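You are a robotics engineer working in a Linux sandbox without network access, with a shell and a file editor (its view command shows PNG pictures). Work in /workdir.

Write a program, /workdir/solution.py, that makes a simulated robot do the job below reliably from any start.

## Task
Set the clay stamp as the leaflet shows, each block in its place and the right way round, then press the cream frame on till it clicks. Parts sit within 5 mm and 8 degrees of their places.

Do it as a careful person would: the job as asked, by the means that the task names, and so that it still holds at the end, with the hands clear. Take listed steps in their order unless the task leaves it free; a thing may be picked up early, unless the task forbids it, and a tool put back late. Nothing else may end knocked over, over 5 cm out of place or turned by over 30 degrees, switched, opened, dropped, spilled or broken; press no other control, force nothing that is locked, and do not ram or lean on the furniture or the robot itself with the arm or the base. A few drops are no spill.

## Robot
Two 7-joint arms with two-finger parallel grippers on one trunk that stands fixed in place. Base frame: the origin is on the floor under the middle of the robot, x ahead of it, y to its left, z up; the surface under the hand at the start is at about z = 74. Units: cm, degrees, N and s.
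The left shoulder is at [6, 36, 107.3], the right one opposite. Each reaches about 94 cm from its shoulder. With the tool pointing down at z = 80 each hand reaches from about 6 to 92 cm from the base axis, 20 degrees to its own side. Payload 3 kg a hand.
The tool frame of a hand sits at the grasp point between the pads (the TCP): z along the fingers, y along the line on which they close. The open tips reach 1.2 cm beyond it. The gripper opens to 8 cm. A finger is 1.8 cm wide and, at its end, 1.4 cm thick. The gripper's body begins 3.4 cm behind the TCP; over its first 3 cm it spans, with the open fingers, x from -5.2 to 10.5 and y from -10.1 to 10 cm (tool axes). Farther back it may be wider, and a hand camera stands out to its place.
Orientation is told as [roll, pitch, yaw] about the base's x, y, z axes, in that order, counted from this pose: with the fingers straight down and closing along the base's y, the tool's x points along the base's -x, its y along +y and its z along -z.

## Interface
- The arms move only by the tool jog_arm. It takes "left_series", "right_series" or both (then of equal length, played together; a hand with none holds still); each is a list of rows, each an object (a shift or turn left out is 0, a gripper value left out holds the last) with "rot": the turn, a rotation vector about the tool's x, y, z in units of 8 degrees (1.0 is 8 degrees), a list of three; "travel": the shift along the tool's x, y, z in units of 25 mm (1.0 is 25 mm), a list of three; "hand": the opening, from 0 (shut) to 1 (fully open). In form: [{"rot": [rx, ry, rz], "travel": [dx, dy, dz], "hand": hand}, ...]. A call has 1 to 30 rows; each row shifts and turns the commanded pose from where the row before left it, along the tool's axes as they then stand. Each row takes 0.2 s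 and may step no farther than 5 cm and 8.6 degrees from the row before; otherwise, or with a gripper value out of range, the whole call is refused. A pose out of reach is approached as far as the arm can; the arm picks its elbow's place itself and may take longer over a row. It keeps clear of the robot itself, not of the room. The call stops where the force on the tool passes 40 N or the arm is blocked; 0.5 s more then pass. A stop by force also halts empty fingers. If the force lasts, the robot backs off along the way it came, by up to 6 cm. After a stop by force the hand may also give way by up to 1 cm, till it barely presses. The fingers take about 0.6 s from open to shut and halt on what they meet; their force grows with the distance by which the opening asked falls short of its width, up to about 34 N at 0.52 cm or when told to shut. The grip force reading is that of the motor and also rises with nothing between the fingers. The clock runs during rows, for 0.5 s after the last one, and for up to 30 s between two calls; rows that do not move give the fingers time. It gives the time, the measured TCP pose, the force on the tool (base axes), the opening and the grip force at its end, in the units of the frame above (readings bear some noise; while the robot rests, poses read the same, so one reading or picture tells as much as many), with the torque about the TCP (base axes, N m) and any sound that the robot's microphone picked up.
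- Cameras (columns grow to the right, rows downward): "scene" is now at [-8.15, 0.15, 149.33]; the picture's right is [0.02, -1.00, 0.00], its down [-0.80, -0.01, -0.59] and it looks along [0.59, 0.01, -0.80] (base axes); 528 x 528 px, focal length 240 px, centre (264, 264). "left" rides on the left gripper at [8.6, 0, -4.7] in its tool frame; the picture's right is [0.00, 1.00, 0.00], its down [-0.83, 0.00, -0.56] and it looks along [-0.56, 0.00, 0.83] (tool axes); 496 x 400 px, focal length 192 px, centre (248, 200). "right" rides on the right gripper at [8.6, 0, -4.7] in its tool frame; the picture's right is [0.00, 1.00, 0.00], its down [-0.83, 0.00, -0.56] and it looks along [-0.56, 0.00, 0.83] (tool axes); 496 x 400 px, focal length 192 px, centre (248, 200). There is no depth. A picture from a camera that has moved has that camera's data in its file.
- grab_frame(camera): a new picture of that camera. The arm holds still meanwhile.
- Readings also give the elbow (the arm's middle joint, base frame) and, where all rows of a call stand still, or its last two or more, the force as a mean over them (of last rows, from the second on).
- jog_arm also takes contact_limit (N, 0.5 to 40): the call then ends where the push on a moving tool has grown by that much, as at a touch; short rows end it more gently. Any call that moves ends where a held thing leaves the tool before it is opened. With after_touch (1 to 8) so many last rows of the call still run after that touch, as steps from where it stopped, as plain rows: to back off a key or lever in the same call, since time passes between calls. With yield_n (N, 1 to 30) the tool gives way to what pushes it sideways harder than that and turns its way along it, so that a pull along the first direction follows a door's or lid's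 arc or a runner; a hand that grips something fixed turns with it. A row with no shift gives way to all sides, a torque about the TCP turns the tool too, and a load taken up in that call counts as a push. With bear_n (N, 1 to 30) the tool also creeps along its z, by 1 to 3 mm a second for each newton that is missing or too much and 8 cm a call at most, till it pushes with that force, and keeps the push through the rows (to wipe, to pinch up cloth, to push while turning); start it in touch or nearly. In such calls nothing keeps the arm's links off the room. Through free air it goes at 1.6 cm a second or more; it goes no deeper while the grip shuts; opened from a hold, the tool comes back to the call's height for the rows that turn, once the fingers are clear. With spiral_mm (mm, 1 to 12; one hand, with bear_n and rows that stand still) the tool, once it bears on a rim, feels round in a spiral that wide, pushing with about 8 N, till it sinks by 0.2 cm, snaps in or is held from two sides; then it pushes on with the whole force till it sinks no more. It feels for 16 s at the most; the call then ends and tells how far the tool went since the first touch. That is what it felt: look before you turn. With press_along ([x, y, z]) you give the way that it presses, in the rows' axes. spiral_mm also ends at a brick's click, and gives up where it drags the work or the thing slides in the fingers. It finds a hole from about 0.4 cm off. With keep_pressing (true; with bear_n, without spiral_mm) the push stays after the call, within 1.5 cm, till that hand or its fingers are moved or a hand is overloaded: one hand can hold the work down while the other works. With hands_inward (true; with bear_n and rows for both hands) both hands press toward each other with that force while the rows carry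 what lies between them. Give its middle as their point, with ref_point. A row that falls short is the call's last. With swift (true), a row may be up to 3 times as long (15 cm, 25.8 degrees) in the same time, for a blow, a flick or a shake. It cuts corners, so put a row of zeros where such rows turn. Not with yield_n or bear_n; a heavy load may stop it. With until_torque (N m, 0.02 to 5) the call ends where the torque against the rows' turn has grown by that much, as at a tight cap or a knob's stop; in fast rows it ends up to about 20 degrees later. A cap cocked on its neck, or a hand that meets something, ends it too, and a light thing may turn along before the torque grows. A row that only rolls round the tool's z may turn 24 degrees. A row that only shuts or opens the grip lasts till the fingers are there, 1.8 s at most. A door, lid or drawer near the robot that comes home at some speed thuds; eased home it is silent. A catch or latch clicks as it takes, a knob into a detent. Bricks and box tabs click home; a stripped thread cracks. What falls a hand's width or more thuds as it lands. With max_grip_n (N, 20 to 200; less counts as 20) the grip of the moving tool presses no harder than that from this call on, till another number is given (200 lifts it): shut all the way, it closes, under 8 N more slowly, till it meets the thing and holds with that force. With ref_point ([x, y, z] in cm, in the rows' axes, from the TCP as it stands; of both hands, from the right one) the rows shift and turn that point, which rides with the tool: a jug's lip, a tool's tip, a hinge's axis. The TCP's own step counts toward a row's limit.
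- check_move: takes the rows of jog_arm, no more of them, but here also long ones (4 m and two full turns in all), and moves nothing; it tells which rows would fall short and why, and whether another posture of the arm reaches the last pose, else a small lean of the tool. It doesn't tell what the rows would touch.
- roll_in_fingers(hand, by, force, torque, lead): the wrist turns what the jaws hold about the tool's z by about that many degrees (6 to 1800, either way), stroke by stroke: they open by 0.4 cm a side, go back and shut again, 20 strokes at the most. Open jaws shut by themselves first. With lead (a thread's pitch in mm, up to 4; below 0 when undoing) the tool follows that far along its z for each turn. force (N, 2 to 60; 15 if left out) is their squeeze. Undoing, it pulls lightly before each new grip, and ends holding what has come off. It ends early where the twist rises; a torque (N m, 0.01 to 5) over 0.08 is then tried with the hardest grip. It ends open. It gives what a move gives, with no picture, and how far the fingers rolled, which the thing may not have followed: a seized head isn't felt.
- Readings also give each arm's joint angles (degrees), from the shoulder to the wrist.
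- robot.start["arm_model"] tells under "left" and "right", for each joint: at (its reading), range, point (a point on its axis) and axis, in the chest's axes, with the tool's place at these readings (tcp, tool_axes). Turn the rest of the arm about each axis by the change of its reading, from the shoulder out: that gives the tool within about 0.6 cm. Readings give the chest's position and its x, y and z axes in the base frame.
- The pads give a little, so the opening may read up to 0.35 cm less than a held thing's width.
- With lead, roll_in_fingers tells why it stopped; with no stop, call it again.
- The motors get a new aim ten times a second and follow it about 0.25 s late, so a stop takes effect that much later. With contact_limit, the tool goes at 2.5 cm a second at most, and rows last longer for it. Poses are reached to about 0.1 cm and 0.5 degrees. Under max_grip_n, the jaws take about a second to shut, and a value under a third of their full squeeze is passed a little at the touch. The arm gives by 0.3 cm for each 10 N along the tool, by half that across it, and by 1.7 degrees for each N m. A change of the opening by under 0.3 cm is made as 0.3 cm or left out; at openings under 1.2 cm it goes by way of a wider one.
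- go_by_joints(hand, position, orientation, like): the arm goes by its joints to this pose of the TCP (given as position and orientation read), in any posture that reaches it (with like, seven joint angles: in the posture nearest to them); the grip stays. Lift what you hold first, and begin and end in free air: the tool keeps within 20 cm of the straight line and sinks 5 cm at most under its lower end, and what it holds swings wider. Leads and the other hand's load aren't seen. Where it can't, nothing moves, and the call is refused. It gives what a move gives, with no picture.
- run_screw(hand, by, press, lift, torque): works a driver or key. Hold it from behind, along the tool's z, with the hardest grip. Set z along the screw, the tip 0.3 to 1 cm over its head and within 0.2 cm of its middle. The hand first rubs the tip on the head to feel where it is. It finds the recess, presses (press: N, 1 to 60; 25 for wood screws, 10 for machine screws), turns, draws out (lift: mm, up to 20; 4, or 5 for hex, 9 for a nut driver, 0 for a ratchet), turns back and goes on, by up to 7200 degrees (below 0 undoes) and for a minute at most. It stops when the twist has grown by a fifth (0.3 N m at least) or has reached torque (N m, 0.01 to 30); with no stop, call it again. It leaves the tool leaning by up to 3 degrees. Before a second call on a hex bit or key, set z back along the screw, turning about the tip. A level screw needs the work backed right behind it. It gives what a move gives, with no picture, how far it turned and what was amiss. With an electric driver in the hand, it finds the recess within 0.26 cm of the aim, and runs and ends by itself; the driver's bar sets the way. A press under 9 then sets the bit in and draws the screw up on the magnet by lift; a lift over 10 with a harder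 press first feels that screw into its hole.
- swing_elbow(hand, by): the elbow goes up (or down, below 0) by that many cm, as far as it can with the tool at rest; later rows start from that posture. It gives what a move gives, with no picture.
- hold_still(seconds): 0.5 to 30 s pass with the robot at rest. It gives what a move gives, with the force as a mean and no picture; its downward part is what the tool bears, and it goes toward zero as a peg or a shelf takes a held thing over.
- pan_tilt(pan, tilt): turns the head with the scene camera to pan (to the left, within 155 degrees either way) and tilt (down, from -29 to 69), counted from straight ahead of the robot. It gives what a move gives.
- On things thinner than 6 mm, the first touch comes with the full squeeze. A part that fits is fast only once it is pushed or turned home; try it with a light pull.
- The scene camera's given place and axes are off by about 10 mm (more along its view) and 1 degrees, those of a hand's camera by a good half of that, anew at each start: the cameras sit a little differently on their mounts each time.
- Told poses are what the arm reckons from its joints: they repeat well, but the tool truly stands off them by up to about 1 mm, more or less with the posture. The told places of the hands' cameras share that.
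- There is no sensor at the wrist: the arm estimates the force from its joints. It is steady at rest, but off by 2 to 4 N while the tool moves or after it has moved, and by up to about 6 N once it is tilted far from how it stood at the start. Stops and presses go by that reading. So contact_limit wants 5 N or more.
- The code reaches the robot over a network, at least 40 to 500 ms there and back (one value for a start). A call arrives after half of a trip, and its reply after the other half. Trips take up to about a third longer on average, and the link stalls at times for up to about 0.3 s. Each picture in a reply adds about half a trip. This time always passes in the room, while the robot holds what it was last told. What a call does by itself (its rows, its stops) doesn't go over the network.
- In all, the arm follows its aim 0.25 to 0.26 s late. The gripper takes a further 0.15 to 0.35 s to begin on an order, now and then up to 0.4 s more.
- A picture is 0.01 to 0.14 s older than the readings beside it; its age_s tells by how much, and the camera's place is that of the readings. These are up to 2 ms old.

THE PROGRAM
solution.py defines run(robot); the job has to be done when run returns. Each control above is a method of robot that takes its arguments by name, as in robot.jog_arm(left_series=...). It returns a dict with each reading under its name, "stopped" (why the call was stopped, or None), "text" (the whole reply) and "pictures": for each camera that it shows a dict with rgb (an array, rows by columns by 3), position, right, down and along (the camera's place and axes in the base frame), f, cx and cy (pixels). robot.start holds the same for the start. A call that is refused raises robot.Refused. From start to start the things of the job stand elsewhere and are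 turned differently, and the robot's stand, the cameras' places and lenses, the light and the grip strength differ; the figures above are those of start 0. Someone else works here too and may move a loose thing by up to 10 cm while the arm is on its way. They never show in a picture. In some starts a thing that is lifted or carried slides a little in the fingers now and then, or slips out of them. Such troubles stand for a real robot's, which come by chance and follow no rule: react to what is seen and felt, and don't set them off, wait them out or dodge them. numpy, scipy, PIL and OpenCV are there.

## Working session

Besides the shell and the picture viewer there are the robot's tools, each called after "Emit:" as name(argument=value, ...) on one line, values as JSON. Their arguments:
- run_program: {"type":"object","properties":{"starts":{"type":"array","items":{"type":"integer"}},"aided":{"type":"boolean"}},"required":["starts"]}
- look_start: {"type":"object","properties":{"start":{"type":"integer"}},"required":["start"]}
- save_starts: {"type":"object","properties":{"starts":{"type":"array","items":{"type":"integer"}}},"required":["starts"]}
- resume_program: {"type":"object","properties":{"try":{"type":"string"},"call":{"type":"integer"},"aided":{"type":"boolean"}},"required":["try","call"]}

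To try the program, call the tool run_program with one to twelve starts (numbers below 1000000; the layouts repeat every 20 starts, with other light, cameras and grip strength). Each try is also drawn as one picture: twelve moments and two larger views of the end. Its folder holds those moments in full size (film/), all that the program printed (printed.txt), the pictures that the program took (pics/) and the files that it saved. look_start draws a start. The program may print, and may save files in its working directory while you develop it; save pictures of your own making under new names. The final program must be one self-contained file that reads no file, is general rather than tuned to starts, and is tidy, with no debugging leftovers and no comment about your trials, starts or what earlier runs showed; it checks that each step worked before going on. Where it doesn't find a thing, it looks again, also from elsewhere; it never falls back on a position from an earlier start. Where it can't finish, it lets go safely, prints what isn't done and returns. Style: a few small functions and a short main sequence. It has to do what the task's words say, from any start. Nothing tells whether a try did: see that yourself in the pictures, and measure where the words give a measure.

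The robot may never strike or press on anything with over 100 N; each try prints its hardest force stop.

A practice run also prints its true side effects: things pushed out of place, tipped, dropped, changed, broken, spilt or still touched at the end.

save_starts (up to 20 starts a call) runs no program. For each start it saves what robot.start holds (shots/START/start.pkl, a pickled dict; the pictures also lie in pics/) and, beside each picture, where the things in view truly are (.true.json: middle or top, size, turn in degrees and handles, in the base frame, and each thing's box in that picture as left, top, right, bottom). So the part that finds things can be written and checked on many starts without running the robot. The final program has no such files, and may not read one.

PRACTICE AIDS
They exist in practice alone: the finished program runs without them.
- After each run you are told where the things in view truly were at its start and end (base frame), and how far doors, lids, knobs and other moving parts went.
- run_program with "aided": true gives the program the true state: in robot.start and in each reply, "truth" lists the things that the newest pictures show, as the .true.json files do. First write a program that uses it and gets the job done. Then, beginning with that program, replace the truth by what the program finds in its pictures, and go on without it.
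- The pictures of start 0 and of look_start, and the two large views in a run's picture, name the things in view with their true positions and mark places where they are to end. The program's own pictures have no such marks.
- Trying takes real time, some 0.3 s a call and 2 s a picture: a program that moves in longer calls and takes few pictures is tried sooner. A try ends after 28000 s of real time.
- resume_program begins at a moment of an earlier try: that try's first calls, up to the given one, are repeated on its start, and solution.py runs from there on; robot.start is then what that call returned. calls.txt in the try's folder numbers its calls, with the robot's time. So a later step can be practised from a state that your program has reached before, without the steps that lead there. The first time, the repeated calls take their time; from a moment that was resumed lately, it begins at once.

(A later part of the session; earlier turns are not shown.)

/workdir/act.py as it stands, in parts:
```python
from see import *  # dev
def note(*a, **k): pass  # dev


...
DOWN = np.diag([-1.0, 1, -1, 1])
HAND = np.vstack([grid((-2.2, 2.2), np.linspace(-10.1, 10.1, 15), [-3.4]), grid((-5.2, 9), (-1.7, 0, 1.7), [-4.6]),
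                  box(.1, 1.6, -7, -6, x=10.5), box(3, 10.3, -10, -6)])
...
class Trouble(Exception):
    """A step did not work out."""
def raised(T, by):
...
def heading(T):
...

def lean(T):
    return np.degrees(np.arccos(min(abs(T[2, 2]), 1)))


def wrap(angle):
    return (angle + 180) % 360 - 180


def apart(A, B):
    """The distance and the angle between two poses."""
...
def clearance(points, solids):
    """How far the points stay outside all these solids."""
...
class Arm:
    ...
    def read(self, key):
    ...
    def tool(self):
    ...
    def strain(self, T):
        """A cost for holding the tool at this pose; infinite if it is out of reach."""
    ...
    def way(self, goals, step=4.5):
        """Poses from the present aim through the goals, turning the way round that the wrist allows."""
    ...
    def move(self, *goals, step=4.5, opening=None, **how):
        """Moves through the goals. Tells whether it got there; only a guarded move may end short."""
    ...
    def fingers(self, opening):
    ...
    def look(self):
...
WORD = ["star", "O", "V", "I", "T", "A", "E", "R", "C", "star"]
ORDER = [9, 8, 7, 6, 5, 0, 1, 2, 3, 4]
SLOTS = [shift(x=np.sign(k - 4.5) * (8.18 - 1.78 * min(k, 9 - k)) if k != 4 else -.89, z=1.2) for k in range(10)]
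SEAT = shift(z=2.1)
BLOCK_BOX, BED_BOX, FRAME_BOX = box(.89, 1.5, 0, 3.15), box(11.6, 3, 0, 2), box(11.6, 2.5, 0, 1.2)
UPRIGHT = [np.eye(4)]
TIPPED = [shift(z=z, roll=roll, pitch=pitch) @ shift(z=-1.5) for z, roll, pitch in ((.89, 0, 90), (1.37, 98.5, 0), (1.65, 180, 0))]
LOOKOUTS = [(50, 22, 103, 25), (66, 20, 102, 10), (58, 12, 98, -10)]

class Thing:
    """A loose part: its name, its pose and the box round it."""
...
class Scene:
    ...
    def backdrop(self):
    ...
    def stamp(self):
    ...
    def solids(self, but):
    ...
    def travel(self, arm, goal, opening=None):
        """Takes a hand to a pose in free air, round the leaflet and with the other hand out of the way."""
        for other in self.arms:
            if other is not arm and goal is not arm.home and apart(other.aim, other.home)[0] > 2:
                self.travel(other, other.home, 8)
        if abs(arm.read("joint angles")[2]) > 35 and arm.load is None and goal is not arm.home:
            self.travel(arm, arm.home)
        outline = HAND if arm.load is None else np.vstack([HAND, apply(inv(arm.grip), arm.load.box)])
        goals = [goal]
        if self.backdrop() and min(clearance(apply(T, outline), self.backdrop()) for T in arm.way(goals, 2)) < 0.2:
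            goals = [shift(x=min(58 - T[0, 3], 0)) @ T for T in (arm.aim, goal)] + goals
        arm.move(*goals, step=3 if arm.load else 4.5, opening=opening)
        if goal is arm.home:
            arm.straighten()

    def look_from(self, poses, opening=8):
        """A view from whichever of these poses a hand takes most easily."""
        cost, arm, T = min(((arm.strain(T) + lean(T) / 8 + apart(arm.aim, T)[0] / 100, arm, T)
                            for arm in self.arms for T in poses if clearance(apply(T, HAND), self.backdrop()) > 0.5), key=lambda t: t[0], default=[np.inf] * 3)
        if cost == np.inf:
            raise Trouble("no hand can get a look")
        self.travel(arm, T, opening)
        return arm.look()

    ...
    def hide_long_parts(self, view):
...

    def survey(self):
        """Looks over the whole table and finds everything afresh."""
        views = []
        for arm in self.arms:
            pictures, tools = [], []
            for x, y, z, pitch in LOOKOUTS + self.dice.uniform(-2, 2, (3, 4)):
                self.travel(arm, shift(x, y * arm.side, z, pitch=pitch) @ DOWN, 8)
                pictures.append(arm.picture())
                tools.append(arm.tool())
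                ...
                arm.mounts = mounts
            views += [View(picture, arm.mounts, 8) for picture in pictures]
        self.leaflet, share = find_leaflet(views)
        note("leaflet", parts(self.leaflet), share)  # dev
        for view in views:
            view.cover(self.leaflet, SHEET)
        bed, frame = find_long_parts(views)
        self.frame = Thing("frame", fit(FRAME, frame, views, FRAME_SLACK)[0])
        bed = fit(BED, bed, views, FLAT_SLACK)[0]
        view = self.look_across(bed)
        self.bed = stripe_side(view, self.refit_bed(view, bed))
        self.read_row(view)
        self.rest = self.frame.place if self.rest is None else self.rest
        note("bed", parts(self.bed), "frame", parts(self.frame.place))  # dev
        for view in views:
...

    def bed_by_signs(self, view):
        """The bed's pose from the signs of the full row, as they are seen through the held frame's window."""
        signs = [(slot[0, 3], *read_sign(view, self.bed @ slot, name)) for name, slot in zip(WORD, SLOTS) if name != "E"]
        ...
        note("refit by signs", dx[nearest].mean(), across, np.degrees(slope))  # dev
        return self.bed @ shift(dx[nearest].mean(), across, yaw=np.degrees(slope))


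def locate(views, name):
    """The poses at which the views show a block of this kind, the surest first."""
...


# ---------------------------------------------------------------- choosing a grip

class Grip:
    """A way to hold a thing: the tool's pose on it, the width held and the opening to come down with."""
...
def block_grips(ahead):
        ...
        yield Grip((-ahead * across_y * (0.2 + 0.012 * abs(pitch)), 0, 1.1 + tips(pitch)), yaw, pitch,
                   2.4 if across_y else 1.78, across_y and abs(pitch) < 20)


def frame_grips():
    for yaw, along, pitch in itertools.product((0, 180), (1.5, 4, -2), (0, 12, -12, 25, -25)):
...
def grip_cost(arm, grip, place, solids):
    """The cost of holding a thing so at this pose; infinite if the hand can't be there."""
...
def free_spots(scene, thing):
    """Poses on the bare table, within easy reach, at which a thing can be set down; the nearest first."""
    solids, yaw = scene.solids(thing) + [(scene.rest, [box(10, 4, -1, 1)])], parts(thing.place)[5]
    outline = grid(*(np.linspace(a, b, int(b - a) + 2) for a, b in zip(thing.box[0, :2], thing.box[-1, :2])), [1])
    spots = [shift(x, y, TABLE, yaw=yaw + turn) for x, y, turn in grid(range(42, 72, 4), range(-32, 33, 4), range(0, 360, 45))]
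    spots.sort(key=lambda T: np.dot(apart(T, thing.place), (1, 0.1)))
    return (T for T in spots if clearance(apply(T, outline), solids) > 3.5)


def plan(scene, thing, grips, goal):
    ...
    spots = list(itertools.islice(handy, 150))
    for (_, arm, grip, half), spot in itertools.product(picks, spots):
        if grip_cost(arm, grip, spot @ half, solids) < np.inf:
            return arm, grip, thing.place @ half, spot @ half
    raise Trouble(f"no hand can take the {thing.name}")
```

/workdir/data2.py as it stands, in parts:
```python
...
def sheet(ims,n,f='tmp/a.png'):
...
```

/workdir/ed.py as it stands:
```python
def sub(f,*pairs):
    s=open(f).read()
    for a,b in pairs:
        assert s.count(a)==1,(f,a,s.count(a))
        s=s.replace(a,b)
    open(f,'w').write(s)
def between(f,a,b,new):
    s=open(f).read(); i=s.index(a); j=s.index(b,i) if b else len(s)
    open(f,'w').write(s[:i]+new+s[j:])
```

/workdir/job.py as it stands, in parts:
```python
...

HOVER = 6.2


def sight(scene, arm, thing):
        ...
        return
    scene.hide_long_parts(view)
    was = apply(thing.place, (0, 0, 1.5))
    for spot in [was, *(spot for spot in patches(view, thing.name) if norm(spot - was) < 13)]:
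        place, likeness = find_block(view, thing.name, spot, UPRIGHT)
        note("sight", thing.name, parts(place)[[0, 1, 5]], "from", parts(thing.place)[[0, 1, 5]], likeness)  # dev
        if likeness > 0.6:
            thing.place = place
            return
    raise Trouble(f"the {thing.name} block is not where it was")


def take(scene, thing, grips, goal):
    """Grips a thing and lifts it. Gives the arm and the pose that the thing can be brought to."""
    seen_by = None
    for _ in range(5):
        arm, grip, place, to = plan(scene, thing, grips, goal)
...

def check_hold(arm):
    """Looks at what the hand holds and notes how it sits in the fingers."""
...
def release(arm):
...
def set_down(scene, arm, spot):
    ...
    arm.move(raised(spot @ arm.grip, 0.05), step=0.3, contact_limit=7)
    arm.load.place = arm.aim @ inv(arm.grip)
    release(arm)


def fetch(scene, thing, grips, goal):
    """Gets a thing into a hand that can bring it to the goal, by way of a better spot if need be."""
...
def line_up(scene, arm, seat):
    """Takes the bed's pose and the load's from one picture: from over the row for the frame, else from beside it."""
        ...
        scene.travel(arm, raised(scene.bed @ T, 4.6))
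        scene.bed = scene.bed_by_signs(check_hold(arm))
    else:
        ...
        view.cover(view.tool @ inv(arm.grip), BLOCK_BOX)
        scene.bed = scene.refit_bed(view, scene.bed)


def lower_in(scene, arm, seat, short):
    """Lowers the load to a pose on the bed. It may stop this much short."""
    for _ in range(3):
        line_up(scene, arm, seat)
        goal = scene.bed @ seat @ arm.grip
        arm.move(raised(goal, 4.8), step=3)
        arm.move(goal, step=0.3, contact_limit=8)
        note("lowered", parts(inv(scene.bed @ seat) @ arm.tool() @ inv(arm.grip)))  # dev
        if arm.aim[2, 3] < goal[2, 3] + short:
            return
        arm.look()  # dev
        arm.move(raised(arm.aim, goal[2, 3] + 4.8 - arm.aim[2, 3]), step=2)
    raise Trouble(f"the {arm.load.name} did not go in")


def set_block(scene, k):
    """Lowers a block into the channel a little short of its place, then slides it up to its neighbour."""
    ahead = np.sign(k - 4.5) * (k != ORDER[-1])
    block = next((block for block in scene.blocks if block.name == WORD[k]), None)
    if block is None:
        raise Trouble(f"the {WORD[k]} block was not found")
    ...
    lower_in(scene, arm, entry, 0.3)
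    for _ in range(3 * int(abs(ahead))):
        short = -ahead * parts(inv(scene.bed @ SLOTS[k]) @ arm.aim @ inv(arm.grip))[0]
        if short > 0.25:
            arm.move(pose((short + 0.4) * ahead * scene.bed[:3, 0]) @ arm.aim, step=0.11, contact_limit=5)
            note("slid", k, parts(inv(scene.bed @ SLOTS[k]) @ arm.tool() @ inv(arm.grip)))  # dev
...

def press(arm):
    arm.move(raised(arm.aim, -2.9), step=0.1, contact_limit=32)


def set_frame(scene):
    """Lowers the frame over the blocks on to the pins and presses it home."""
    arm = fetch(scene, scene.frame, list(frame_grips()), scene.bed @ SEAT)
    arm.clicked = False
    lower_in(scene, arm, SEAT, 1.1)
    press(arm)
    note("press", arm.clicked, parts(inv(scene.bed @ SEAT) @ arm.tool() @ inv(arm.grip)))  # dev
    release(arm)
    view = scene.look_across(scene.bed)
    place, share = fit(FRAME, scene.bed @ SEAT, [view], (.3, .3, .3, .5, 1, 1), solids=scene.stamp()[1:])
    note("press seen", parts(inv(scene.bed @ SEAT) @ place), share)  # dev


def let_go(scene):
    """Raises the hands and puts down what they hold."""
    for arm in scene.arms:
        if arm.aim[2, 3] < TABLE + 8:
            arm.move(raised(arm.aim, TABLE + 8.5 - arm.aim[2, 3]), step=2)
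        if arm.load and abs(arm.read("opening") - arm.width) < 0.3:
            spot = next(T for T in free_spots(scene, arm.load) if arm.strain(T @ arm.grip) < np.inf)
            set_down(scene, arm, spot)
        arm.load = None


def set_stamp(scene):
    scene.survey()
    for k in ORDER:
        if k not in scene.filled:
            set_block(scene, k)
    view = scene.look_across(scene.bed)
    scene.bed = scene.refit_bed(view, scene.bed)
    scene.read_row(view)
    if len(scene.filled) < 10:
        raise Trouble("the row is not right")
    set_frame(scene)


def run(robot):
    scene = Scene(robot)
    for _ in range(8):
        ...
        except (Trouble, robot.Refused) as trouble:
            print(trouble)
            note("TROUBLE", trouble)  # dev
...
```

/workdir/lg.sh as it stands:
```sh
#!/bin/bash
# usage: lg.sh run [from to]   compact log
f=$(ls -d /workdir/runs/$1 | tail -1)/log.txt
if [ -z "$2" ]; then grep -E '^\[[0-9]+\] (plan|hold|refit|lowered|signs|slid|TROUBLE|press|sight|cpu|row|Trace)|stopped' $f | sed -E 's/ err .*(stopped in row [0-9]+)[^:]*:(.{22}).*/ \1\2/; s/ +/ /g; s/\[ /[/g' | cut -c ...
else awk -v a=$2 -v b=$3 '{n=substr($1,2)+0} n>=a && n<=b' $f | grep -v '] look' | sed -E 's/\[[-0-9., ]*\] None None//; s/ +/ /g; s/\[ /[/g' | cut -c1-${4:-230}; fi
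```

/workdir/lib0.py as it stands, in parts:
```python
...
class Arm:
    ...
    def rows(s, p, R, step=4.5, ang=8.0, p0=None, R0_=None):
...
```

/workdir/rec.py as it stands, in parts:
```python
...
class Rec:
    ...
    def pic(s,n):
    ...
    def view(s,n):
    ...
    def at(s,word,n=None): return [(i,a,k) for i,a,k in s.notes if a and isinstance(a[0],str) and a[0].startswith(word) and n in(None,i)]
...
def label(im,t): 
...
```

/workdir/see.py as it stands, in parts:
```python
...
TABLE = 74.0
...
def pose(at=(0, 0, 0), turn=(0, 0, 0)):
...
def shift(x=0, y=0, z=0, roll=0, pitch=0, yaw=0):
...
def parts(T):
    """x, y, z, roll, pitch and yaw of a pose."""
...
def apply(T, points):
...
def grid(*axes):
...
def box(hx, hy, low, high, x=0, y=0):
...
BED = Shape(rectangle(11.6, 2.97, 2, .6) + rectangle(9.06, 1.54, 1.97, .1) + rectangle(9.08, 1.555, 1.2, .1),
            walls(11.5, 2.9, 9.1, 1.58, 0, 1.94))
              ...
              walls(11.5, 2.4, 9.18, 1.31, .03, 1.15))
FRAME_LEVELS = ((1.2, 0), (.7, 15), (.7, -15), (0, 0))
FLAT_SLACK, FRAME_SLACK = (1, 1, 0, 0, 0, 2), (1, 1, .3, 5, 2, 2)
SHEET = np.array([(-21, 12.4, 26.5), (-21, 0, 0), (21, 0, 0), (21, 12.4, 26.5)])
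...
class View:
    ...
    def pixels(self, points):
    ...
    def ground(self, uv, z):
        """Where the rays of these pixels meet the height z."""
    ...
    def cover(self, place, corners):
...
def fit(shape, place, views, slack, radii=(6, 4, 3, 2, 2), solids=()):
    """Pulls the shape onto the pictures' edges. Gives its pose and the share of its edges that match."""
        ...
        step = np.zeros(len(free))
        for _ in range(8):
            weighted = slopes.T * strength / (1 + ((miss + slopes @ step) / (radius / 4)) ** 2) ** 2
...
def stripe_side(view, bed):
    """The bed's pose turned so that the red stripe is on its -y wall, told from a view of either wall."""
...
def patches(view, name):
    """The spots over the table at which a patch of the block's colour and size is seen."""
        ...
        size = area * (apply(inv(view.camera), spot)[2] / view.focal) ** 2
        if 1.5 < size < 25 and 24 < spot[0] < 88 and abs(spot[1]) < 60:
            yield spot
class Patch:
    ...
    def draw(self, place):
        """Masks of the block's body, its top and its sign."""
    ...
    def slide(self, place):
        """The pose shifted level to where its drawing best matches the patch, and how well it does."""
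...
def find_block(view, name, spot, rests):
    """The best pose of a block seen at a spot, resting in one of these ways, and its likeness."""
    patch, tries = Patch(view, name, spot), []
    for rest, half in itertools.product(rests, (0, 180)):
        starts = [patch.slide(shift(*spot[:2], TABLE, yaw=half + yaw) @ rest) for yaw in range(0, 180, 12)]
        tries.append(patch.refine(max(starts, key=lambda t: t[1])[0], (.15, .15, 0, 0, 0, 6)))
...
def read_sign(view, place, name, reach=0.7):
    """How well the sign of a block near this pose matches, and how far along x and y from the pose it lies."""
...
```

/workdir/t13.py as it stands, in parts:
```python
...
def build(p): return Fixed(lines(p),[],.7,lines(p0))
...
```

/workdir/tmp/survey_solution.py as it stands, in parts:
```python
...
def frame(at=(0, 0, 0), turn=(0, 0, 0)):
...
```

```bash
cd /workdir && cat > w7.py <<'E'
from rec import *
ims=[]
for run,ns in (('013_start50',(110,129,174,264)),('013_start54',(42,80,201,207))):
    r=Rec(run); print([a[1:] for _,a,_ in r.at('mount')])
    for n in ns:
        v=r.view(n); ims.append(label(draw(v,k=3,crop=(apply(v.tool,(0,0,1.6)),(400,400))),f'{run[-2:]}:{n} {r.pic(n)[0]}'))
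sheet(ims,4)
E
python w7.py
```

```text
[[array([-0.06, -0.05, -0.1 ,  0.  ,  0.  , -0.  ]), array([-0.28, -0.12, -0.22,  0.12,  0.09,  0.25]), np.float64(0.9184230820775537)], [array([ 0.03, -0.03, -0.01,  0.  ,  0.  , -0.  ]), array([-0.31,  0.19,  0.01, -0.35, -0.06,  0.21]), np.float64(0.9556508476599375)]]
[[array([ 0.06,  0.  , -0.03,  0.  ,  0.  , -0.  ]), array([-0.02,  0.35,  0.47,  0.04, -0.15,  0.04]), np.float64(0.905436485351341)], [array([-0.01,  0.02,  0.01,  0.  ,  0.  , -0.  ]), array([ 0.32,  0.14, -1.21, -0.23,  0.15,  0.03]), np.float64(0.8977708091945862)]]
```

View /workdir/tmp/a.png

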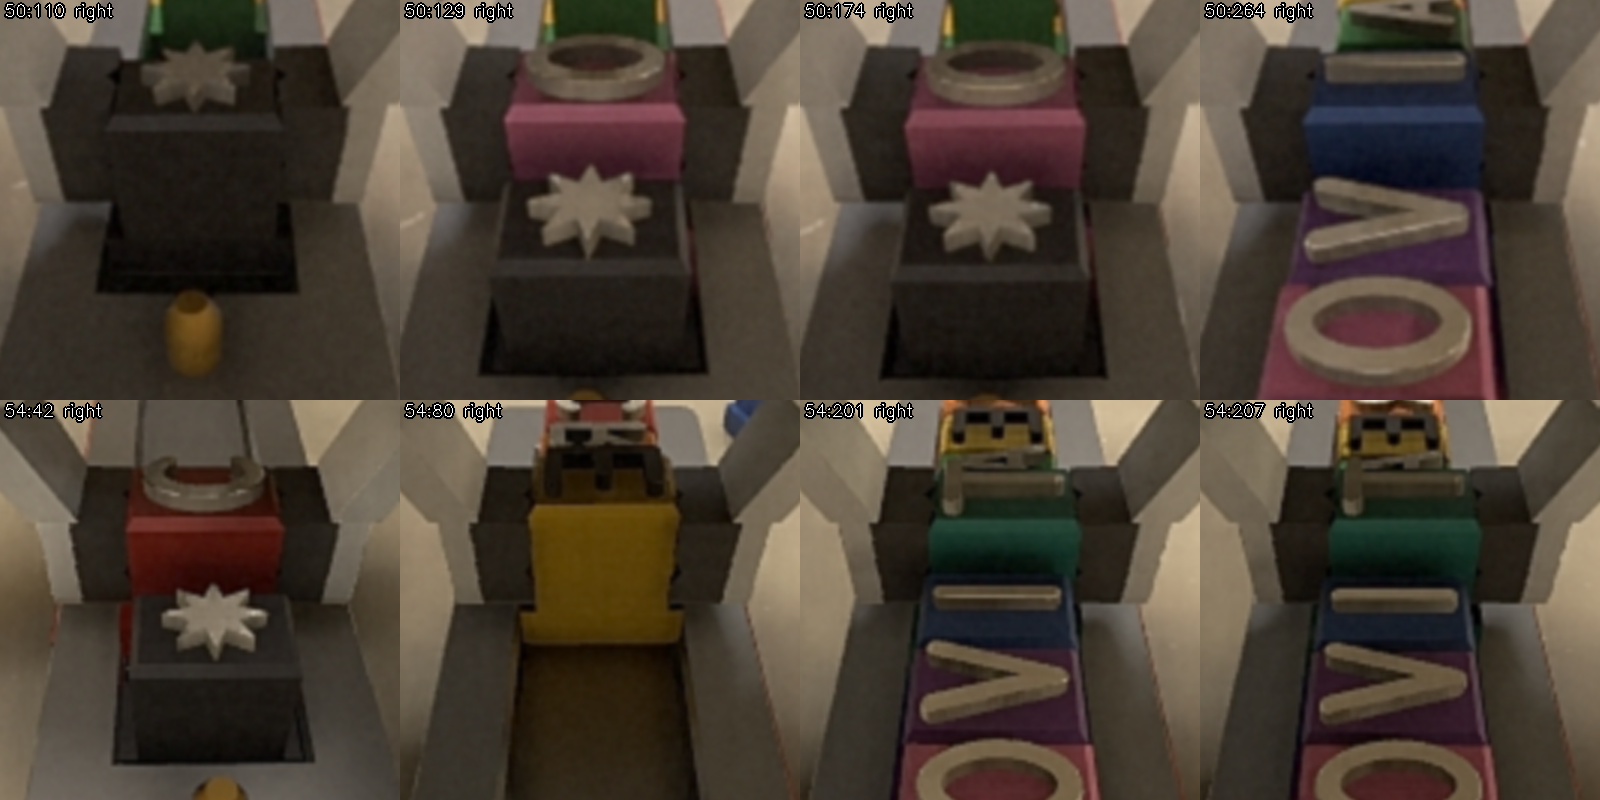

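```bash
cd /workdir && cat > w8.py <<'E'
from rec import *
import sys
allr=[]
for d in sorted(glob.glob('runs/%s*'%sys.argv[1])):
    r=Rec(d[5:]); B=None; rows=[]
    for n,a,k in r.notes:
        if a[0]=='refit bed': nv=n
        if a[0]=='lowered': low=a[1]
        if a[0]=='slid':
            c=r.calls[n-1]; side='left' if 'left_series' in c[1] else 'right'
            if rows and rows[-1][0]==a[1]: continue
            v=r.view(nv); T=pose(c[2][side+'_position'],c[2][side+'_orientation'])
            # direction from the bed to where the look was taken, in the bed's y
            yaw=[x for x in r.at('bed') if x[0]<=n][-1][1][1][5]; u=np.sign((v.tool[:3,3]-T[:3,3])@shift(yaw=yaw)[:3,1])
            rows.append((a[1],side[0],a[2][1]*u,a[2][0]*np.sign(a[1]-4.5)))
    print(d[-2:],' '.join('%s%+.2f'%(s,y) for k,s,y,x in rows)); allr+=[(y,x) for k,s,y,x in rows]
print(np.mean(allr,0),np.std(allr,0))
E
python w8.py 013
```

```text
40 r+0.03 r-0.00 r+0.03 r+0.07 l-0.02 r+0.03 l-0.02 r-0.09 r-0.02
41 l+0.14 r+0.05 r-0.04 r+0.04 l+0.14 r+0.04 l+0.12 r+0.02 r-0.08
42 l-0.02 r-0.10 r-0.02 r-0.04 l-0.03 r-0.01 l-0.01 r-0.01 l-0.02
44 r+0.15 r+0.17 l+0.01 r+0.00 l+0.14 l+0.21 l+0.19 r-0.00 l-0.16
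45 l+0.02 r+0.04 l+0.01 r+0.08 l+0.03 r+0.03 l-0.06 r-0.00 r+0.02
47 l+0.10 r+0.02 l+0.11 r-0.05 l+0.04 l+0.06 l+0.06 r+0.08 l-0.01
48 l+0.14 r-0.00 l+0.13 r+0.05 l+0.05 r+0.05 l+0.11 r-0.01 r-0.08
50 l+0.05 r+0.08 l+0.04 r-0.01 l+0.07 r+0.07 r+0.10 r-0.02 r+0.04
51 l+0.06 r-0.06 r+0.03 r-0.02 r-0.03 r+0.03 l+0.01 r+0.08 r-0.04
54 l+0.01 r+0.03 r-0.01 r-0.03 l-0.03 r+0.03 l+0.01 r-0.03 l-0.05
[0.03 0.01] [0.07 0.13]
```

```bash
cd /workdir && python - <<'E'
from rec import *
import collections
print(collections.Counter(c[2].get('heard') for d in glob.glob('runs/01[23]*') for c in Rec(d[5:]).calls if isinstance(c[2],dict)))
E
cp see.py tmp/see_013.py; cp act.py tmp/act_013.py; cp job.py tmp/job_013.py
python - <<'E'
from ed import *
sub('see.py',
('24 < spot[0] < 88','24 < spot[0] < 89.5'),
('''    """The best pose of a block seen at a spot, resting in one of these ways, and its likeness."""''','''    """The best pose of a block with its middle near a spot, resting in one of these ways, and its likeness."""'''),
('patch.slide(shift(*spot[:2], TABLE, yaw=half + yaw) @ rest)','patch.slide(shift(*spot - (0, 0, 1.5), yaw=half + yaw) @ rest)'),
('FRAME_LEVELS = ((1.2, 0), (.7, 15), (.7, -15), (0, 0))','FRAME_LEVELS = ((1.2, 0), (.7, 15), (.7, -15), (0, 0), (2.3, 0), (4.35, 0))'),
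)
sub('act.py',
('''TIPPED = [shift(z=z, roll=roll, pitch=pitch) @ shift(z=-1.5) for z, roll, pitch in ((.89, 0, 90), (1.37, 98.5, 0), (1.65, 180, 0))]
''','''TIPPED = [shift(z=.89, pitch=90) @ shift(z=-1.5), shift(z=1.37, roll=98.5) @ shift(z=-1.5)]
ON_EDGE = [shift(z=.3, roll=roll, pitch=pitch) for roll, pitch in ((0, 15), (0, -15), (15, 0), (-15, 0))]
'''),
('''def lean(T):
    return np.degrees(np.arccos(min(abs(T[2, 2]), 1)))
''','''def lean(T):
    return np.degrees(np.arccos(min(abs(T[2, 2]), 1)))


def outline(corners):
    """Points all over the middle plane of a box."""
    return grid(*(np.linspace(a, b, int(b - a) + 2) for a, b in zip(corners[0, :2], corners[-1, :2])), [corners[-1, 2] / 2])
'''),
('''        outline = HAND if arm.load''','''        bulk = HAND if arm.load'''),
('clearance(apply(T, outline), self.backdrop())','clearance(apply(T, bulk), self.backdrop())'),
)
between('act.py','    def look_from(','    def survey(','''    def reach(self, poses, opening):
        """Takes a hand to whichever of these poses is easiest. Gives its arm."""
        cost, arm, T = min(((arm.strain(T) + lean(T) / 8 + apart(arm.aim, T)[0] / 100, arm, T)
                            for arm in self.arms for T in poses if clearance(apply(T, HAND), self.backdrop()) > 0.5),
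                           key=lambda t: t[0], default=[np.inf] * 3)
        if cost == np.inf:
            raise Trouble("no hand can reach the bed")
        self.travel(arm, T, opening)
        return arm

    def look_at_bed(self, back):
        """Takes the bed's pose anew from a view across it, with the hand this far back from its middle."""
        view = self.reach([self.bed @ shift(z=10, yaw=turn) @ shift(x=0.15 * tilt - back, pitch=tilt) @ DOWN
                           for turn in (90, -90) for tilt in (0, -20)], 8).look()
        self.refit_bed(view)
        return view

    def frame_on_bed(self):
        rim = apply(self.frame.place, outline(FRAME_BOX))
        return len(self.filled) == 10 and clearance(rim, [(self.bed, [box(11.6, 3, 0, 9)])]) < 0.5

    def mask(self, view, bed):
        """Blanks out what could be mistaken for a loose block: the leaflet, the frame, the row and maybe the bed."""
        view.cover(self.leaflet, SHEET)
        view.cover(self.frame.place, FRAME_BOX)
        for place, (corners,) in self.stamp()[not bed:]:
            view.cover(place, corners)

    def sightings(self, view, name, spots, rests=UPRIGHT):
        """The poses and likenesses of a block seen at these spots, on the table, in the channel or on the bed."""
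        for spot, (floor, *extent) in itertools.product(spots, ((0, 11, 2.5), (1.2, 8.8, 0.8), (2, 12, 3.4))):
            middle = view.ground(view.pixels(spot), TABLE + floor + 1.5)
            if np.all(abs(apply(inv(self.bed), middle)[:2]) < extent) == (floor > 0):
                yield find_block(view, name, middle, rests)

''')
between('act.py','        bed = fit(BED, bed, views, FLAT_SLACK)[0]','    def bed_by_signs','''        note("frame", parts(self.frame.place))  # dev
        self.rest = self.frame.place if self.rest is None else self.rest
        if not self.frame_on_bed():
            self.bed = fit(BED, bed, views, FLAT_SLACK)[0]
            self.bed = stripe_side(self.look_at_bed(4), self.bed)
            note("bed", parts(self.bed))  # dev
            self.find_blocks(views, self.read_row())

    def find_blocks(self, views, close_view):
        """Finds the blocks that are still to be set, in views of the table and a close one of the bed."""
        self.blocks, wanted = [], [WORD[k] for k in ORDER if k not in self.filled]
        for view in (*views, close_view):
            self.mask(view, bed=view is not close_view)
        for name in dict.fromkeys(wanted):
            votes = [(place, likeness - 0.3 if view is not close_view else 3 * (likeness - 0.45))
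                     for view in (*views, close_view) for place, likeness in self.sightings(view, name, patches(view, name))]
            self.blocks += [Thing(name, place) for place in elect(votes)[:wanted.count(name)]]
        note("blocks", *[x for b in self.blocks for x in (b.name, parts(b.place)[[0, 1, 2, 5]])])  # dev

    def read_row(self):
        """Notes which places in the bed hold their block, the right way round. Gives the view."""
        view, filled = self.look_at_bed(-2), set()
        for k, name in enumerate(WORD):
            (match, x, y), (flipped, *_) = (read_sign(view, self.bed @ SLOTS[k] @ shift(yaw=yaw), name) for yaw in (0, 180))
            if match > max(0.45 if k in self.filled else 0.62, flipped - 0.05) and abs(x) < 0.43 and abs(y) < 0.52:
                filled.add(k)
            if match > .45 or k in self.filled: note("row", name, match, flipped, x, y, k in filled)  # dev
        self.filled = filled
        return view

    def refit_bed(self, view):
        bed, share = max((fit(BED, self.bed @ shift(x, y), [view], FLAT_SLACK, solids=self.stamp()[1:])
                          for x, y in grid((-.5, 0, .5), (-.5, 0, .5))), key=lambda t: t[1])
        note("refit bed", parts(inv(self.bed) @ bed), share)  # dev
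        if share < 0.38:
            raise Trouble("the bed is not where it was")
        self.bed = bed

''')
between('act.py','def locate(','# ---------------------------------------------------------------- choosing','''def elect(votes):
    """Merges weighted sightings that lie close together. Gives their poses, the best supported first."""
    found = []
    for place, _ in sorted(votes, key=lambda t: -t[1]):
        if all(apart(place, other)[0] > 2 for _, other in found):
            found.append((sum(max(weight, 0) for other, weight in votes if apart(place, other)[0] <= 2), place))
    note("locate", *[f"{s:.2f}@{parts(p)[:3].round()}" for s, p in found if s > 0])  # dev
    return [place for support, place in sorted(found, key=lambda t: -t[0]) if support > 0.1]


''')
sub('act.py',
('''    def bed_by_signs(self, view):
        """The bed's pose from the signs of the full row, as they are seen through the held frame's window."""''','''    def refit_row(self, view):
        """Takes the bed's pose anew from the signs of the full row, seen lengthwise through the frame's window."""'''),
('        return self.bed @ shift(dx[nearest]','        self.bed = self.bed @ shift(dx[nearest]'),
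('''                   2.4 if across_y else 1.78, across_y and abs(pitch) < 20)
''','''                   2.4 if across_y else 1.78, across_y and abs(pitch) < 20)
    for yaw, pitch in itertools.product((0, 90, 180, 270), (48, -48)):
        yield Grip(apply(shift(z=1.65, pitch=pitch, yaw=yaw), (0, 0, 1)), yaw, pitch, 1.78 if yaw % 180 else 2.4, False)
'''),
('''    solids, yaw = scene.solids(thing) + [(scene.rest, [box(10, 4, -1, 1)])], parts(thing.place)[5]
    outline = grid(*(np.linspace(a, b, int(b - a) + 2) for a, b in zip(thing.box[0, :2], thing.box[-1, :2])), [1])
''','''    solids, yaw, rim = scene.solids(thing) + [(scene.rest, [box(10, 4, -1, 1)])], heading(thing.place), outline(thing.box)
'''),
('clearance(apply(T, outline), solids) > 3.5','clearance(apply(T, rim), solids) > 3.5'),
('''    for (_, arm, grip, half), spot in itertools.product(picks, spots):
        if grip_cost(arm, grip, spot @ half, solids) < np.inf:
            return arm, grip, thing.place @ half, spot @ half
''','''    tilts = UPRIGHT + (ON_EDGE if thing is not scene.frame else [])
    for tilt, (_, arm, grip, half), spot in itertools.product(tilts, picks, spots):
        if grip_cost(arm, grip, spot @ tilt @ half, solids) < np.inf:
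            return arm, grip, thing.place @ half, spot @ tilt @ half
'''),
)
between('job.py','    scene.hide_long_parts(view)','def take(','''    was = apply(thing.place, (0, 0, 1.5))
    scene.mask(view, bed=clearance([was], scene.stamp()[:1]) > 2.5)
    spots = [was, *(spot for spot in patches(view, thing.name) if 1 < norm(spot[:2] - was[:2]) < 13)]
    sightings = list(scene.sightings(view, thing.name, spots))
    if max((likeness for _, likeness in sightings), default=0) < 0.7:
        sightings += scene.sightings(view, thing.name, spots, TIPPED)
    place, likeness = max(sightings, key=lambda t: t[1], default=(None, 0))
    note("sight", thing.name, *[f"{l:.2f}@{parts(p).round(1)}" for p, l in sorted(sightings, key=lambda t: -t[1])[:2]])  # dev
    if likeness < 0.42:
        raise Trouble(f"the {thing.name} block is not where it was")
    thing.place = place


''')
sub('job.py',
('''    arm.load.place = arm.aim @ inv(arm.grip)
''','''    place = arm.aim @ inv(arm.grip)
    arm.load.place = shift(*place[:2, 3], TABLE, yaw=heading(place))
'''),
('scene.bed = scene.bed_by_signs(check_hold(arm))','scene.refit_row(check_hold(arm))'),
('scene.bed = scene.refit_bed(view, scene.bed)\n\n\ndef lower_in','scene.refit_bed(view)\n\n\ndef lower_in'),
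('''    for _ in range(3 * int(abs(ahead))):
''','''    for push in (5, 7, 9):
'''),
('step=0.11, contact_limit=5)','step=0.11, contact_limit=push)'),
)
between('job.py','def lower_in','def set_block','''def lower_in(scene, arm, seat, short):
    """Lowers the load till it is at most this much short of a pose on the bed, feeling to the sides if it meets the rim."""
    for _ in range(3):
        line_up(scene, arm, seat)
        for aside in (0, 0.12, -0.12, 0.24, -0.24):
            goal = scene.bed @ shift(y=aside) @ seat @ arm.grip
            arm.move(raised(goal, short + 0.9 if aside else 4.8), step=3)
            arm.move(goal, step=0.3, contact_limit=8)
            note("lowered", aside, parts(inv(scene.bed @ seat) @ arm.tool() @ inv(arm.grip)))  # dev
            height = arm.aim[2, 3] - goal[2, 3]
            if height < short:
                return
            if height > short + 0.6:
                break
        arm.look()  # dev
        arm.move(raised(arm.aim, 4.8 - height), step=2)
    raise Trouble(f"the {arm.load.name} did not go in")


''')
between('job.py','def press(','def let_go','''def press(arm):
    arm.move(raised(arm.aim, -3.2), step=0.11, contact_limit=32)
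    note("press", arm.clicked, arm.tool()[2, 3])  # dev


def set_frame(scene):
    """Lowers the frame over the blocks on to the pins and presses it down."""
    arm = fetch(scene, scene.frame, list(frame_grips()), scene.bed @ SEAT)
    lower_in(scene, arm, SEAT, 1.1)
    press(arm)
    release(arm)


def press_home(scene):
    """Presses on the frame's rails with the fingertips, at one place after another, until it has clicked."""
    for along in (0, 5, -5, 0):
        if not any(arm.clicked for arm in scene.arms):
            over = [shift(along, z=10, yaw=yaw) @ shift(pitch=pitch) @ DOWN for yaw in (0, 180) for pitch in (0, 12, -12)]
            arm = scene.reach([scene.bed @ T for T in over], 3.1)
            hover = inv(scene.bed) @ arm.aim
            scene.refit_row(arm.look())
            arm.move(scene.bed @ hover, scene.bed @ raised(hover, -4.3), step=1.5)
            press(arm)
            arm.move(scene.bed @ hover, step=2)
    if not any(arm.clicked for arm in scene.arms):
        raise Trouble("the frame has not clicked")


''')
between('job.py','def set_stamp','def run(','''def set_stamp(scene):
    scene.survey()
    for k in ORDER:
        if k not in scene.filled:
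            set_block(scene, k)
    if not scene.frame_on_bed():
        scene.read_row()
    if len(scene.filled) < 10:
        raise Trouble("the row is not right")
    if apart(scene.frame.place, scene.bed @ SEAT)[0] > 1.2:
        set_frame(scene)
    press_home(scene)


''')
E
python build.py; python w4.py | grep -E 'X|RR|R4'
```

```text
Counter({None: 3650, 'snap': 9})
1059 lines dev
1  D15 R42D RD | frame D 1.3
```

```bash
cd /workdir && cat > devdrop.py <<'E'


# ---- test only: let go of each part once, to practise the recovery
import sys as _sys
_move, _dropped, _rng = Arm.move, set(), np.random.default_rng()
_ONLY = __ONLY__


def _drop_move(self, *goals, **k):
    caller = _sys._getframe(1).f_code.co_name
    if self.load is not None and self.load.name in _ONLY and caller in ("lower_in", "travel"):
        key = (self.load.name, len(_sys._getframe(1).f_locals.get("scene", _sys._getframe(1).f_locals.get("self")).filled))
        if key not in _dropped and _rng.random() < (0.15 + 0.5 * (key[0] == "frame") if caller == "travel" else 1 if "contact_limit" in k else 0.65):
            _dropped.add(key)
            poses = self.way(goals, 0.5)
            _move(self, poses[int(_rng.uniform(0.3 if "contact_limit" not in k else 0, 0.8 if "contact_limit" in k else 1) * len(poses))], step=3)
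            self.fingers(self.width + 0.8); self.fingers(0)
            note("DROP", key, caller, parts(self.aim @ inv(self.grip)))
            raise Trouble("test drop")
    return _move(self, *goals, **k)


Arm.move = _drop_move
E
cat > build.py <<'E'
import sys, re
dev = 'final' not in sys.argv
out = []
for f in ('see.py', 'act.py', 'job.py'):
    for line in open(f).read().splitlines():
        if line.endswith('# dev') and (not dev or line.startswith(('from ', 'def note'))): continue
        out.append(line)
text = '\n'.join(out) + '\n' + (open('devtail.py').read() if dev else '')
if 'drop' in sys.argv:   # python build.py drop NAME...
    text = re.sub(r'ATTEMPTS = \d+', 'ATTEMPTS = 26', text).replace('print(trouble)', 'pass') + open('devdrop.py').read().replace('__ONLY__', repr(sys.argv[sys.argv.index('drop') + 1:]))
open('solution.py', 'w').write(text); compile(text, 'solution.py', 'exec'); print(len(text.splitlines()), 'lines', 'dev' if dev else 'final')
E
python - <<'E'
from ed import *
sub('job.py',('HOVER = 6.2\n','HOVER = 6.2\nATTEMPTS = 12\n'),('for _ in range(8):','for _ in range(ATTEMPTS):'))
E
python build.py drop star O V I T A E R C frame; sed -i 's/(plan|hold/(DROP|blocks|plan|hold/' lg.sh
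```

```text
1083 lines dev
```

Emit:
run_program(starts=[63,65,73,78], aided=true)

```text
start 63: the program ran to its end; ended at 2183 s after 1241 calls; force stops 0; side effects: none; picture: runs/014_start63/film.png
truly, at the start (base frame, cm): steel stamp bed middle [60.7, -5.7, 75.6], turned -161.0 degrees; star block middle [68.3, 15.3, 75.6], turned 33.0 degrees; letter block middle [66.6, -33.7, 75.6], turned -3.0 degrees; letter block middle [60.0, 13.7, 75.6], turned 58.0 degrees; letter block middle [77.8, -32.1, 75.6], turned -90.0 degrees; letter block middle [82.4, 26.9, 75.6], turned 49.0 degrees; letter block middle [71.2, -16.8, 75.6], turned -77.0 degrees; letter block middle [76.5, 11.6, 75.6], turned 95.0 degrees; letter block middle [72.3, -27.3, 75.6], turned 176.0 degrees; letter block middle [66.6, 30.6, 75.6], turned -100.0 degrees; star block middle [53.6, -26.6, 75.6], turned -113.0 degrees; keeper frame middle [77.7, -3.3, 75.8], turned -91.0 degrees; frame rest middle [77.7, -3.3, 74.6], turned -91.0 degrees
truly, at the end (base frame, cm): steel stamp bed middle [60.7, -5.7, 75.6], turned -161.0 degrees; star block middle [53.3, -8.1, 76.8], turned 18.0 degrees; letter block middle [66.6, -33.7, 75.6], turned -3.0 degrees; letter block middle [60.0, 13.7, 75.6], turned 58.0 degrees; letter block middle [77.8, -32.1, 75.6], turned -90.0 degrees; letter block middle [82.4, 26.9, 75.6], turned 49.0 degrees; letter block middle [71.2, -16.8, 75.6], turned -77.0 degrees; letter block middle [76.5, 11.6, 75.6], turned 95.0 degrees; letter block middle [72.3, -27.3, 75.6], turned 176.0 degrees; letter block middle [66.6, 30.6, 75.6], turned -100.0 degrees; star block middle [58.1, -32.0, 75.6], turned 23.0 degrees; keeper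 frame middle [77.7, -3.3, 75.8], turned -91.0 degrees

start 65: the program ran to its end; ended at 1338 s after 590 calls; force stops 0; side effects: none; picture: runs/014_start65/film.png
truly, at the start (base frame, cm): steel stamp bed middle [57.5, -6.6, 75.6], turned 89.0 degrees; star block middle [64.0, 22.3, 75.6], turned -34.0 degrees; letter block middle [67.0, -36.0, 75.6], turned -137.0 degrees; letter block middle [60.4, 16.2, 75.6], turned -5.0 degrees; letter block middle [57.4, -29.7, 75.6], turned -87.0 degrees; letter block middle [76.0, 21.6, 75.6], turned 77.0 degrees; letter block middle [48.8, -12.5, 75.6], turned -87.0 degrees; letter block middle [49.5, 0.6, 75.6], turned 23.0 degrees; letter block middle [52.4, -22.3, 75.6], turned 149.0 degrees; letter block middle [47.7, 31.8, 75.6], turned -62.0 degrees; star block middle [47.2, -32.7, 75.6], turned -156.0 degrees; keeper frame middle [72.0, -6.2, 75.8], turned -82.0 degrees; frame rest middle [72.0, -6.2, 74.6], turned -82.0 degrees; small clay petal middle [62.8, 62.8, 77.5], turned -90.0 degrees; clay candle seat middle [69.7, 60.2, 76.1], turned -90.0 degrees; small clay petal middle [70.8, 66.9, 77.5], turned -90.0 degrees
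truly, at the end (base frame, cm): steel stamp bed middle [57.5, -6.6, 75.6], turned 89.0 degrees; star block middle [57.7, 1.4, 76.8], turned -92.0 degrees; letter block middle [56.8, -4.5, 76.6], turned 179.0 degrees; letter block middle [60.4, 16.2, 75.6], turned -5.0 degrees; letter block middle [57.4, -29.7, 75.6], turned -87.0 degrees; letter block middle [76.0, 21.6, 75.6], turned 77.0 degrees; letter block middle [48.8, -12.5, 75.6], turned -87.0 degrees; letter block middle [49.5, 0.6, 75.6], turned 23.0 degrees; letter block middle [52.4, -22.3, 75.6], turned 149.0 degrees; letter block middle [47.7, 31.8, 75.6], turned -62.0 degrees; star block middle [47.2, -32.7, 75.6], turned -156.0 degrees; keeper frame middle [72.0, -6.2, 75.8], turned -82.0 degrees; small clay petal middle [62.8, 62.8, 77.5], turned -90.0 degrees

start 73: the program ran to its end; ended at 1945 s after 1116 calls; force stops 0; side effects: none; picture: runs/014_start73/film.png
truly, at the start (base frame, cm): steel stamp bed middle [51.5, 1.7, 75.6], turned 101.0 degrees; star block middle [64.4, 18.0, 75.6], turned -28.0 degrees; letter block middle [45.8, -34.9, 75.6], turned -23.0 degrees; letter block middle [43.4, 14.2, 75.6], turned 8.0 degrees; letter block middle [63.2, -30.6, 75.6], turned 40.0 degrees; letter block middle [60.3, 31.5, 75.6], turned -97.0 degrees; letter block middle [42.4, -7.8, 75.6], turned -55.0 degrees; letter block middle [61.1, 25.1, 75.6], turned 151.0 degrees; letter block middle [53.8, -28.9, 75.6], turned 15.0 degrees; letter block middle [43.9, 35.3, 75.6], turned -140.0 degrees; star block middle [48.1, -28.2, 75.6], turned -90.0 degrees; keeper frame middle [66.5, 1.7, 75.8], turned -111.0 degrees; frame rest middle [66.5, 1.7, 74.6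], turned -111.0 degrees; small clay petal middle [62.8, 67.8, 77.5], turned -90.0 degrees; clay candle seat middle [69.7, 65.2, 76.1], turned -90.0 degrees; stamp leaflet middle [89.6, -11.6, 87.3], turned -80.0 degrees
truly, at the end (base frame, cm): steel stamp bed middle [51.5, 1.7, 75.6], turned 101.0 degrees; star block middle [50.1, 9.2, 76.8], turned -79.0 degrees; letter block middle [45.8, -34.9, 75.6], turned -23.0 degrees; letter block middle [43.4, 14.2, 75.6], turned 8.0 degrees; letter block middle [63.2, -30.6, 75.6], turned 40.0 degrees; letter block middle [60.3, 31.5, 75.6], turned -97.0 degrees; letter block middle [42.4, -7.8, 75.6], turned -55.0 degrees; letter block middle [61.1, 25.1, 75.6], turned 151.0 degrees; letter block middle [53.8, -28.9, 75.6], turned 15.0 degrees; letter block middle [43.9, 35.3, 75.6], turned -140.0 degrees; star block middle [46.1, -24.1, 75.6], turned -87.0 degrees; keeper frame middle [66.5, 1.7, 75.8], turned -111.0 degrees; spacer tube middle [51.5, -80.8, 81.5], turned -90.0 degrees

start 78: the program ran to its end; ended at 1297 s after 608 calls; force stops 0; side effects: none; picture: runs/014_start78/film.png
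truly, at the start (base frame, cm): steel stamp bed middle [57.4, -16.5, 75.6], turned 174.0 degrees; star block middle [71.1, 13.5, 75.6], turned 6.0 degrees; letter block middle [52.2, -34.0, 75.6], turned -73.0 degrees; letter block middle [64.0, 12.5, 75.6], turned -135.0 degrees; letter block middle [76.6, -39.3, 75.6], turned -90.0 degrees; letter block middle [59.4, 7.2, 75.6], turned 118.0 degrees; letter block middle [62.5, -27.0, 75.6], turned -65.0 degrees; letter block middle [57.0, -0.7, 75.6], turned -76.0 degrees; letter block middle [67.7, -29.6, 75.6], turned -87.0 degrees; letter block middle [63.1, 25.2, 75.6], turned -127.0 degrees; star block middle [48.7, -28.4, 75.6], turned -20.0 degrees; keeper frame middle [76.5, -4.8, 75.8], turned -82.0 degrees; frame rest middle [76.5, -4.8, 74.6], turned -82.0 degrees; small clay petal middle [72.8, 57.8, 77.5], turned -90.0 degrees
truly, at the end (base frame, cm): steel stamp bed middle [57.4, -16.5, 75.6], turned 174.0 degrees; star block middle [49.3, -15.5, 76.8], turned -6.0 degrees; letter block middle [51.3, -26.0, 75.4], turned 156.0 degrees; letter block middle [64.0, 12.5, 75.6], turned -135.0 degrees; letter block middle [76.6, -39.3, 75.6], turned -90.0 degrees; letter block middle [59.4, 7.2, 75.6], turned 118.0 degrees; letter block middle [62.5, -27.0, 75.6], turned -65.0 degrees; letter block middle [57.0, -0.7, 75.6], turned -76.0 degrees; letter block middle [67.7, -29.6, 75.6], turned -87.0 degrees; letter block middle [63.1, 25.2, 75.6], turned -127.0 degrees; star block middle [48.7, -28.5, 75.6], turned -23.0 degrees; keeper frame middle [76.5, -4.8, 75.8], turned -82.0 degrees
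```

```bash
cd /workdir; for s in 63 65 73 78; do echo "-- $s"; grep -E 'DROP|TROUBLE' runs/014_start$s/log.txt | grep -v 'test drop' | sed -E 's/^\[[0-9]+\] //; s/ +/ /g' | cut -c1-90 | uniq -c | head -7; done; ./lg.sh 014_start63 | sed -n '8,26p' | cut -c1-135; ./lg.sh 014_start78 | grep -A9 "DROP ('C'" | cut -c1-135; python -c "
from rec import *
ims=[]
for s in (63,65,73,78):
    r=Rec(f'014_start{s}'); n=r.at('blocks')[-1][0]; ims.append(label(draw(r.view(n),k=1.3)[60:400],s))
    print(s,n,[(t['name'][:5],t['centre'],t['yaw'],t['tilt']) for t in r.calls[n-1][2]['truth'] if 'block' in t['name'] and (t['tilt'] or t['centre'][2]>76)])
sheet(ims,2)"
```

```text
-- 63
      1 DROP ('star', 0) lower_in [ 53.6 -8.18 77.75 0. 0. -161.45]
     25 TROUBLE the star did not go in
-- 65
      1 TROUBLE stopped in row 4 (left hand): the held thing left the tool; the commanded pose is 
      1 DROP ('star', 0) lower_in [57.66 0.91 76.31 0. 0. 88.86]
      1 DROP ('C', 1) lower_in [57.69 -0.81 77.27 0. 0. 88.93]
     23 TROUBLE the C block was not found
-- 73
      1 DROP ('star', 0) lower_in [ 50.13 9.04 80.15 0. 0. 101. ]
      3 TROUBLE the star did not go in
      1 TROUBLE no hand can take the star
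      9 TROUBLE the star did not go in
      1 TROUBLE no hand can take the star
      6 TROUBLE the star did not go in
      2 TROUBLE no hand can take the star
-- 78
      1 TROUBLE the fingers missed the star
      1 DROP ('star', 0) travel [ 60.37 1.9 80.17 0. 0. 179.2 ]
      1 DROP ('C', 1) lower_in [ 51.02 -19.84 80.18 0.26 0.12 173.65]
     23 TROUBLE no hand can take the C
[27] refit bed [-0.18 0.05 0. 0. 0. 0.1 ] 0.72
[31] DROP ('star', 0) lower_in [53.6 -8.18 77.75 0. 0. -161.45]
[31] TROUBLE test drop
[48] refit bed [0.04 0.03 0. 0. 0. 0.08] 0.58
[50] refit bed [0. 0.09 0. 0. 0. 0.06] 0.64
[50] row star 0.88 0.89 -0.45 -0.05 False
[50] blocks star [53.54 -26.7 74. 66.92] C [66.58 -33.83 74. -0.2 ] R [59.99 13.77 74. 56.35] E [78.14 -32.61 74. -60.36] A [82.43 27.0
[50] plan star right [-0.2 0. 2.3 0. 0. 180. ] direct
[52] sight star 0.84@[53.6 -26.6 74. 0. 0. 66.7]
[52] plan star right [-0.2 0. 2.3 0. 0. 180. ] direct
[58] hold star [-0.06 0. 0.05 0. 1.2 0. ] 1
[58] refit bed [-0.06 -0.1 0. 0. 0. -0.18] 0.73
[60] move right [53.61 -8.03 77.6 0. 1.2 18.37] stopped in row 8 the force on the tool
[60] lowered 0 [-0.1 -0.05 3.08 0. -0.1 -0.37]
[64] hold star [-0.01 0. 0.01 -0. 0.14 0. ] 1
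[64] refit bed [-0.01 -0.01 0. 0. 0. 0.04] 0.74
[66] move right [53.62 -8.02 77.59 -0. 1.35 18.4 ] stopped in row 8 the force on the tool
[66] lowered 0 [-0.05 -0.02 3.08 -0. 0.05 0.3 ]
[70] hold star [-0.01 0. -0.01 -0. 0.15 -0. ] 1
[99] DROP ('C', 1) lower_in [51.02 -19.84 80.18 0.26 0.12 173.65]
[99] TROUBLE test drop
[117] refit bed [0.09 -0.1 0. 0. 0. 0.13] 0.75
[119] refit bed [-0. 0.01 0. 0. 0. 0.16] 0.76
[119] row star 0.68 0.68 -0.10 0.00 True
[119] blocks C [51.19 -26.17 74. 156.54] R [63.97 12.64 74. -121.78] E [76.63 -39.59 74. -98.71] A [59.84 6.96 74. -56.89] star [48.61 
[119] plan C right [-0.38 0. 2.5 0. 15. 0. ] direct
[121] sight C 0.91@[50.6 -27.4 75.6 98.5 0. 154.9] 0.33@[51.1 -26.1 74. 0. 0. -26.6]
[121] TROUBLE no hand can take the C
[138] refit bed [0.09 -0.09 0. 0. 0. 0.03] 0.75
63 1209 [('star ', [53.3, -8.1, 76.8], 18.0, 0)]
65 586 [('star ', [57.7, 1.4, 76.8], -92.0, 0), ('lette', [56.8, -4.5, 76.6], 179.0, 61)]
73 1085 [('star ', [50.1, 9.2, 76.8], -79.0, 0)]
78 603 [('star ', [49.3, -15.5, 76.8], -6.0, 0), ('lette', [51.3, -26.0, 75.4], 156.0, 99)]
```

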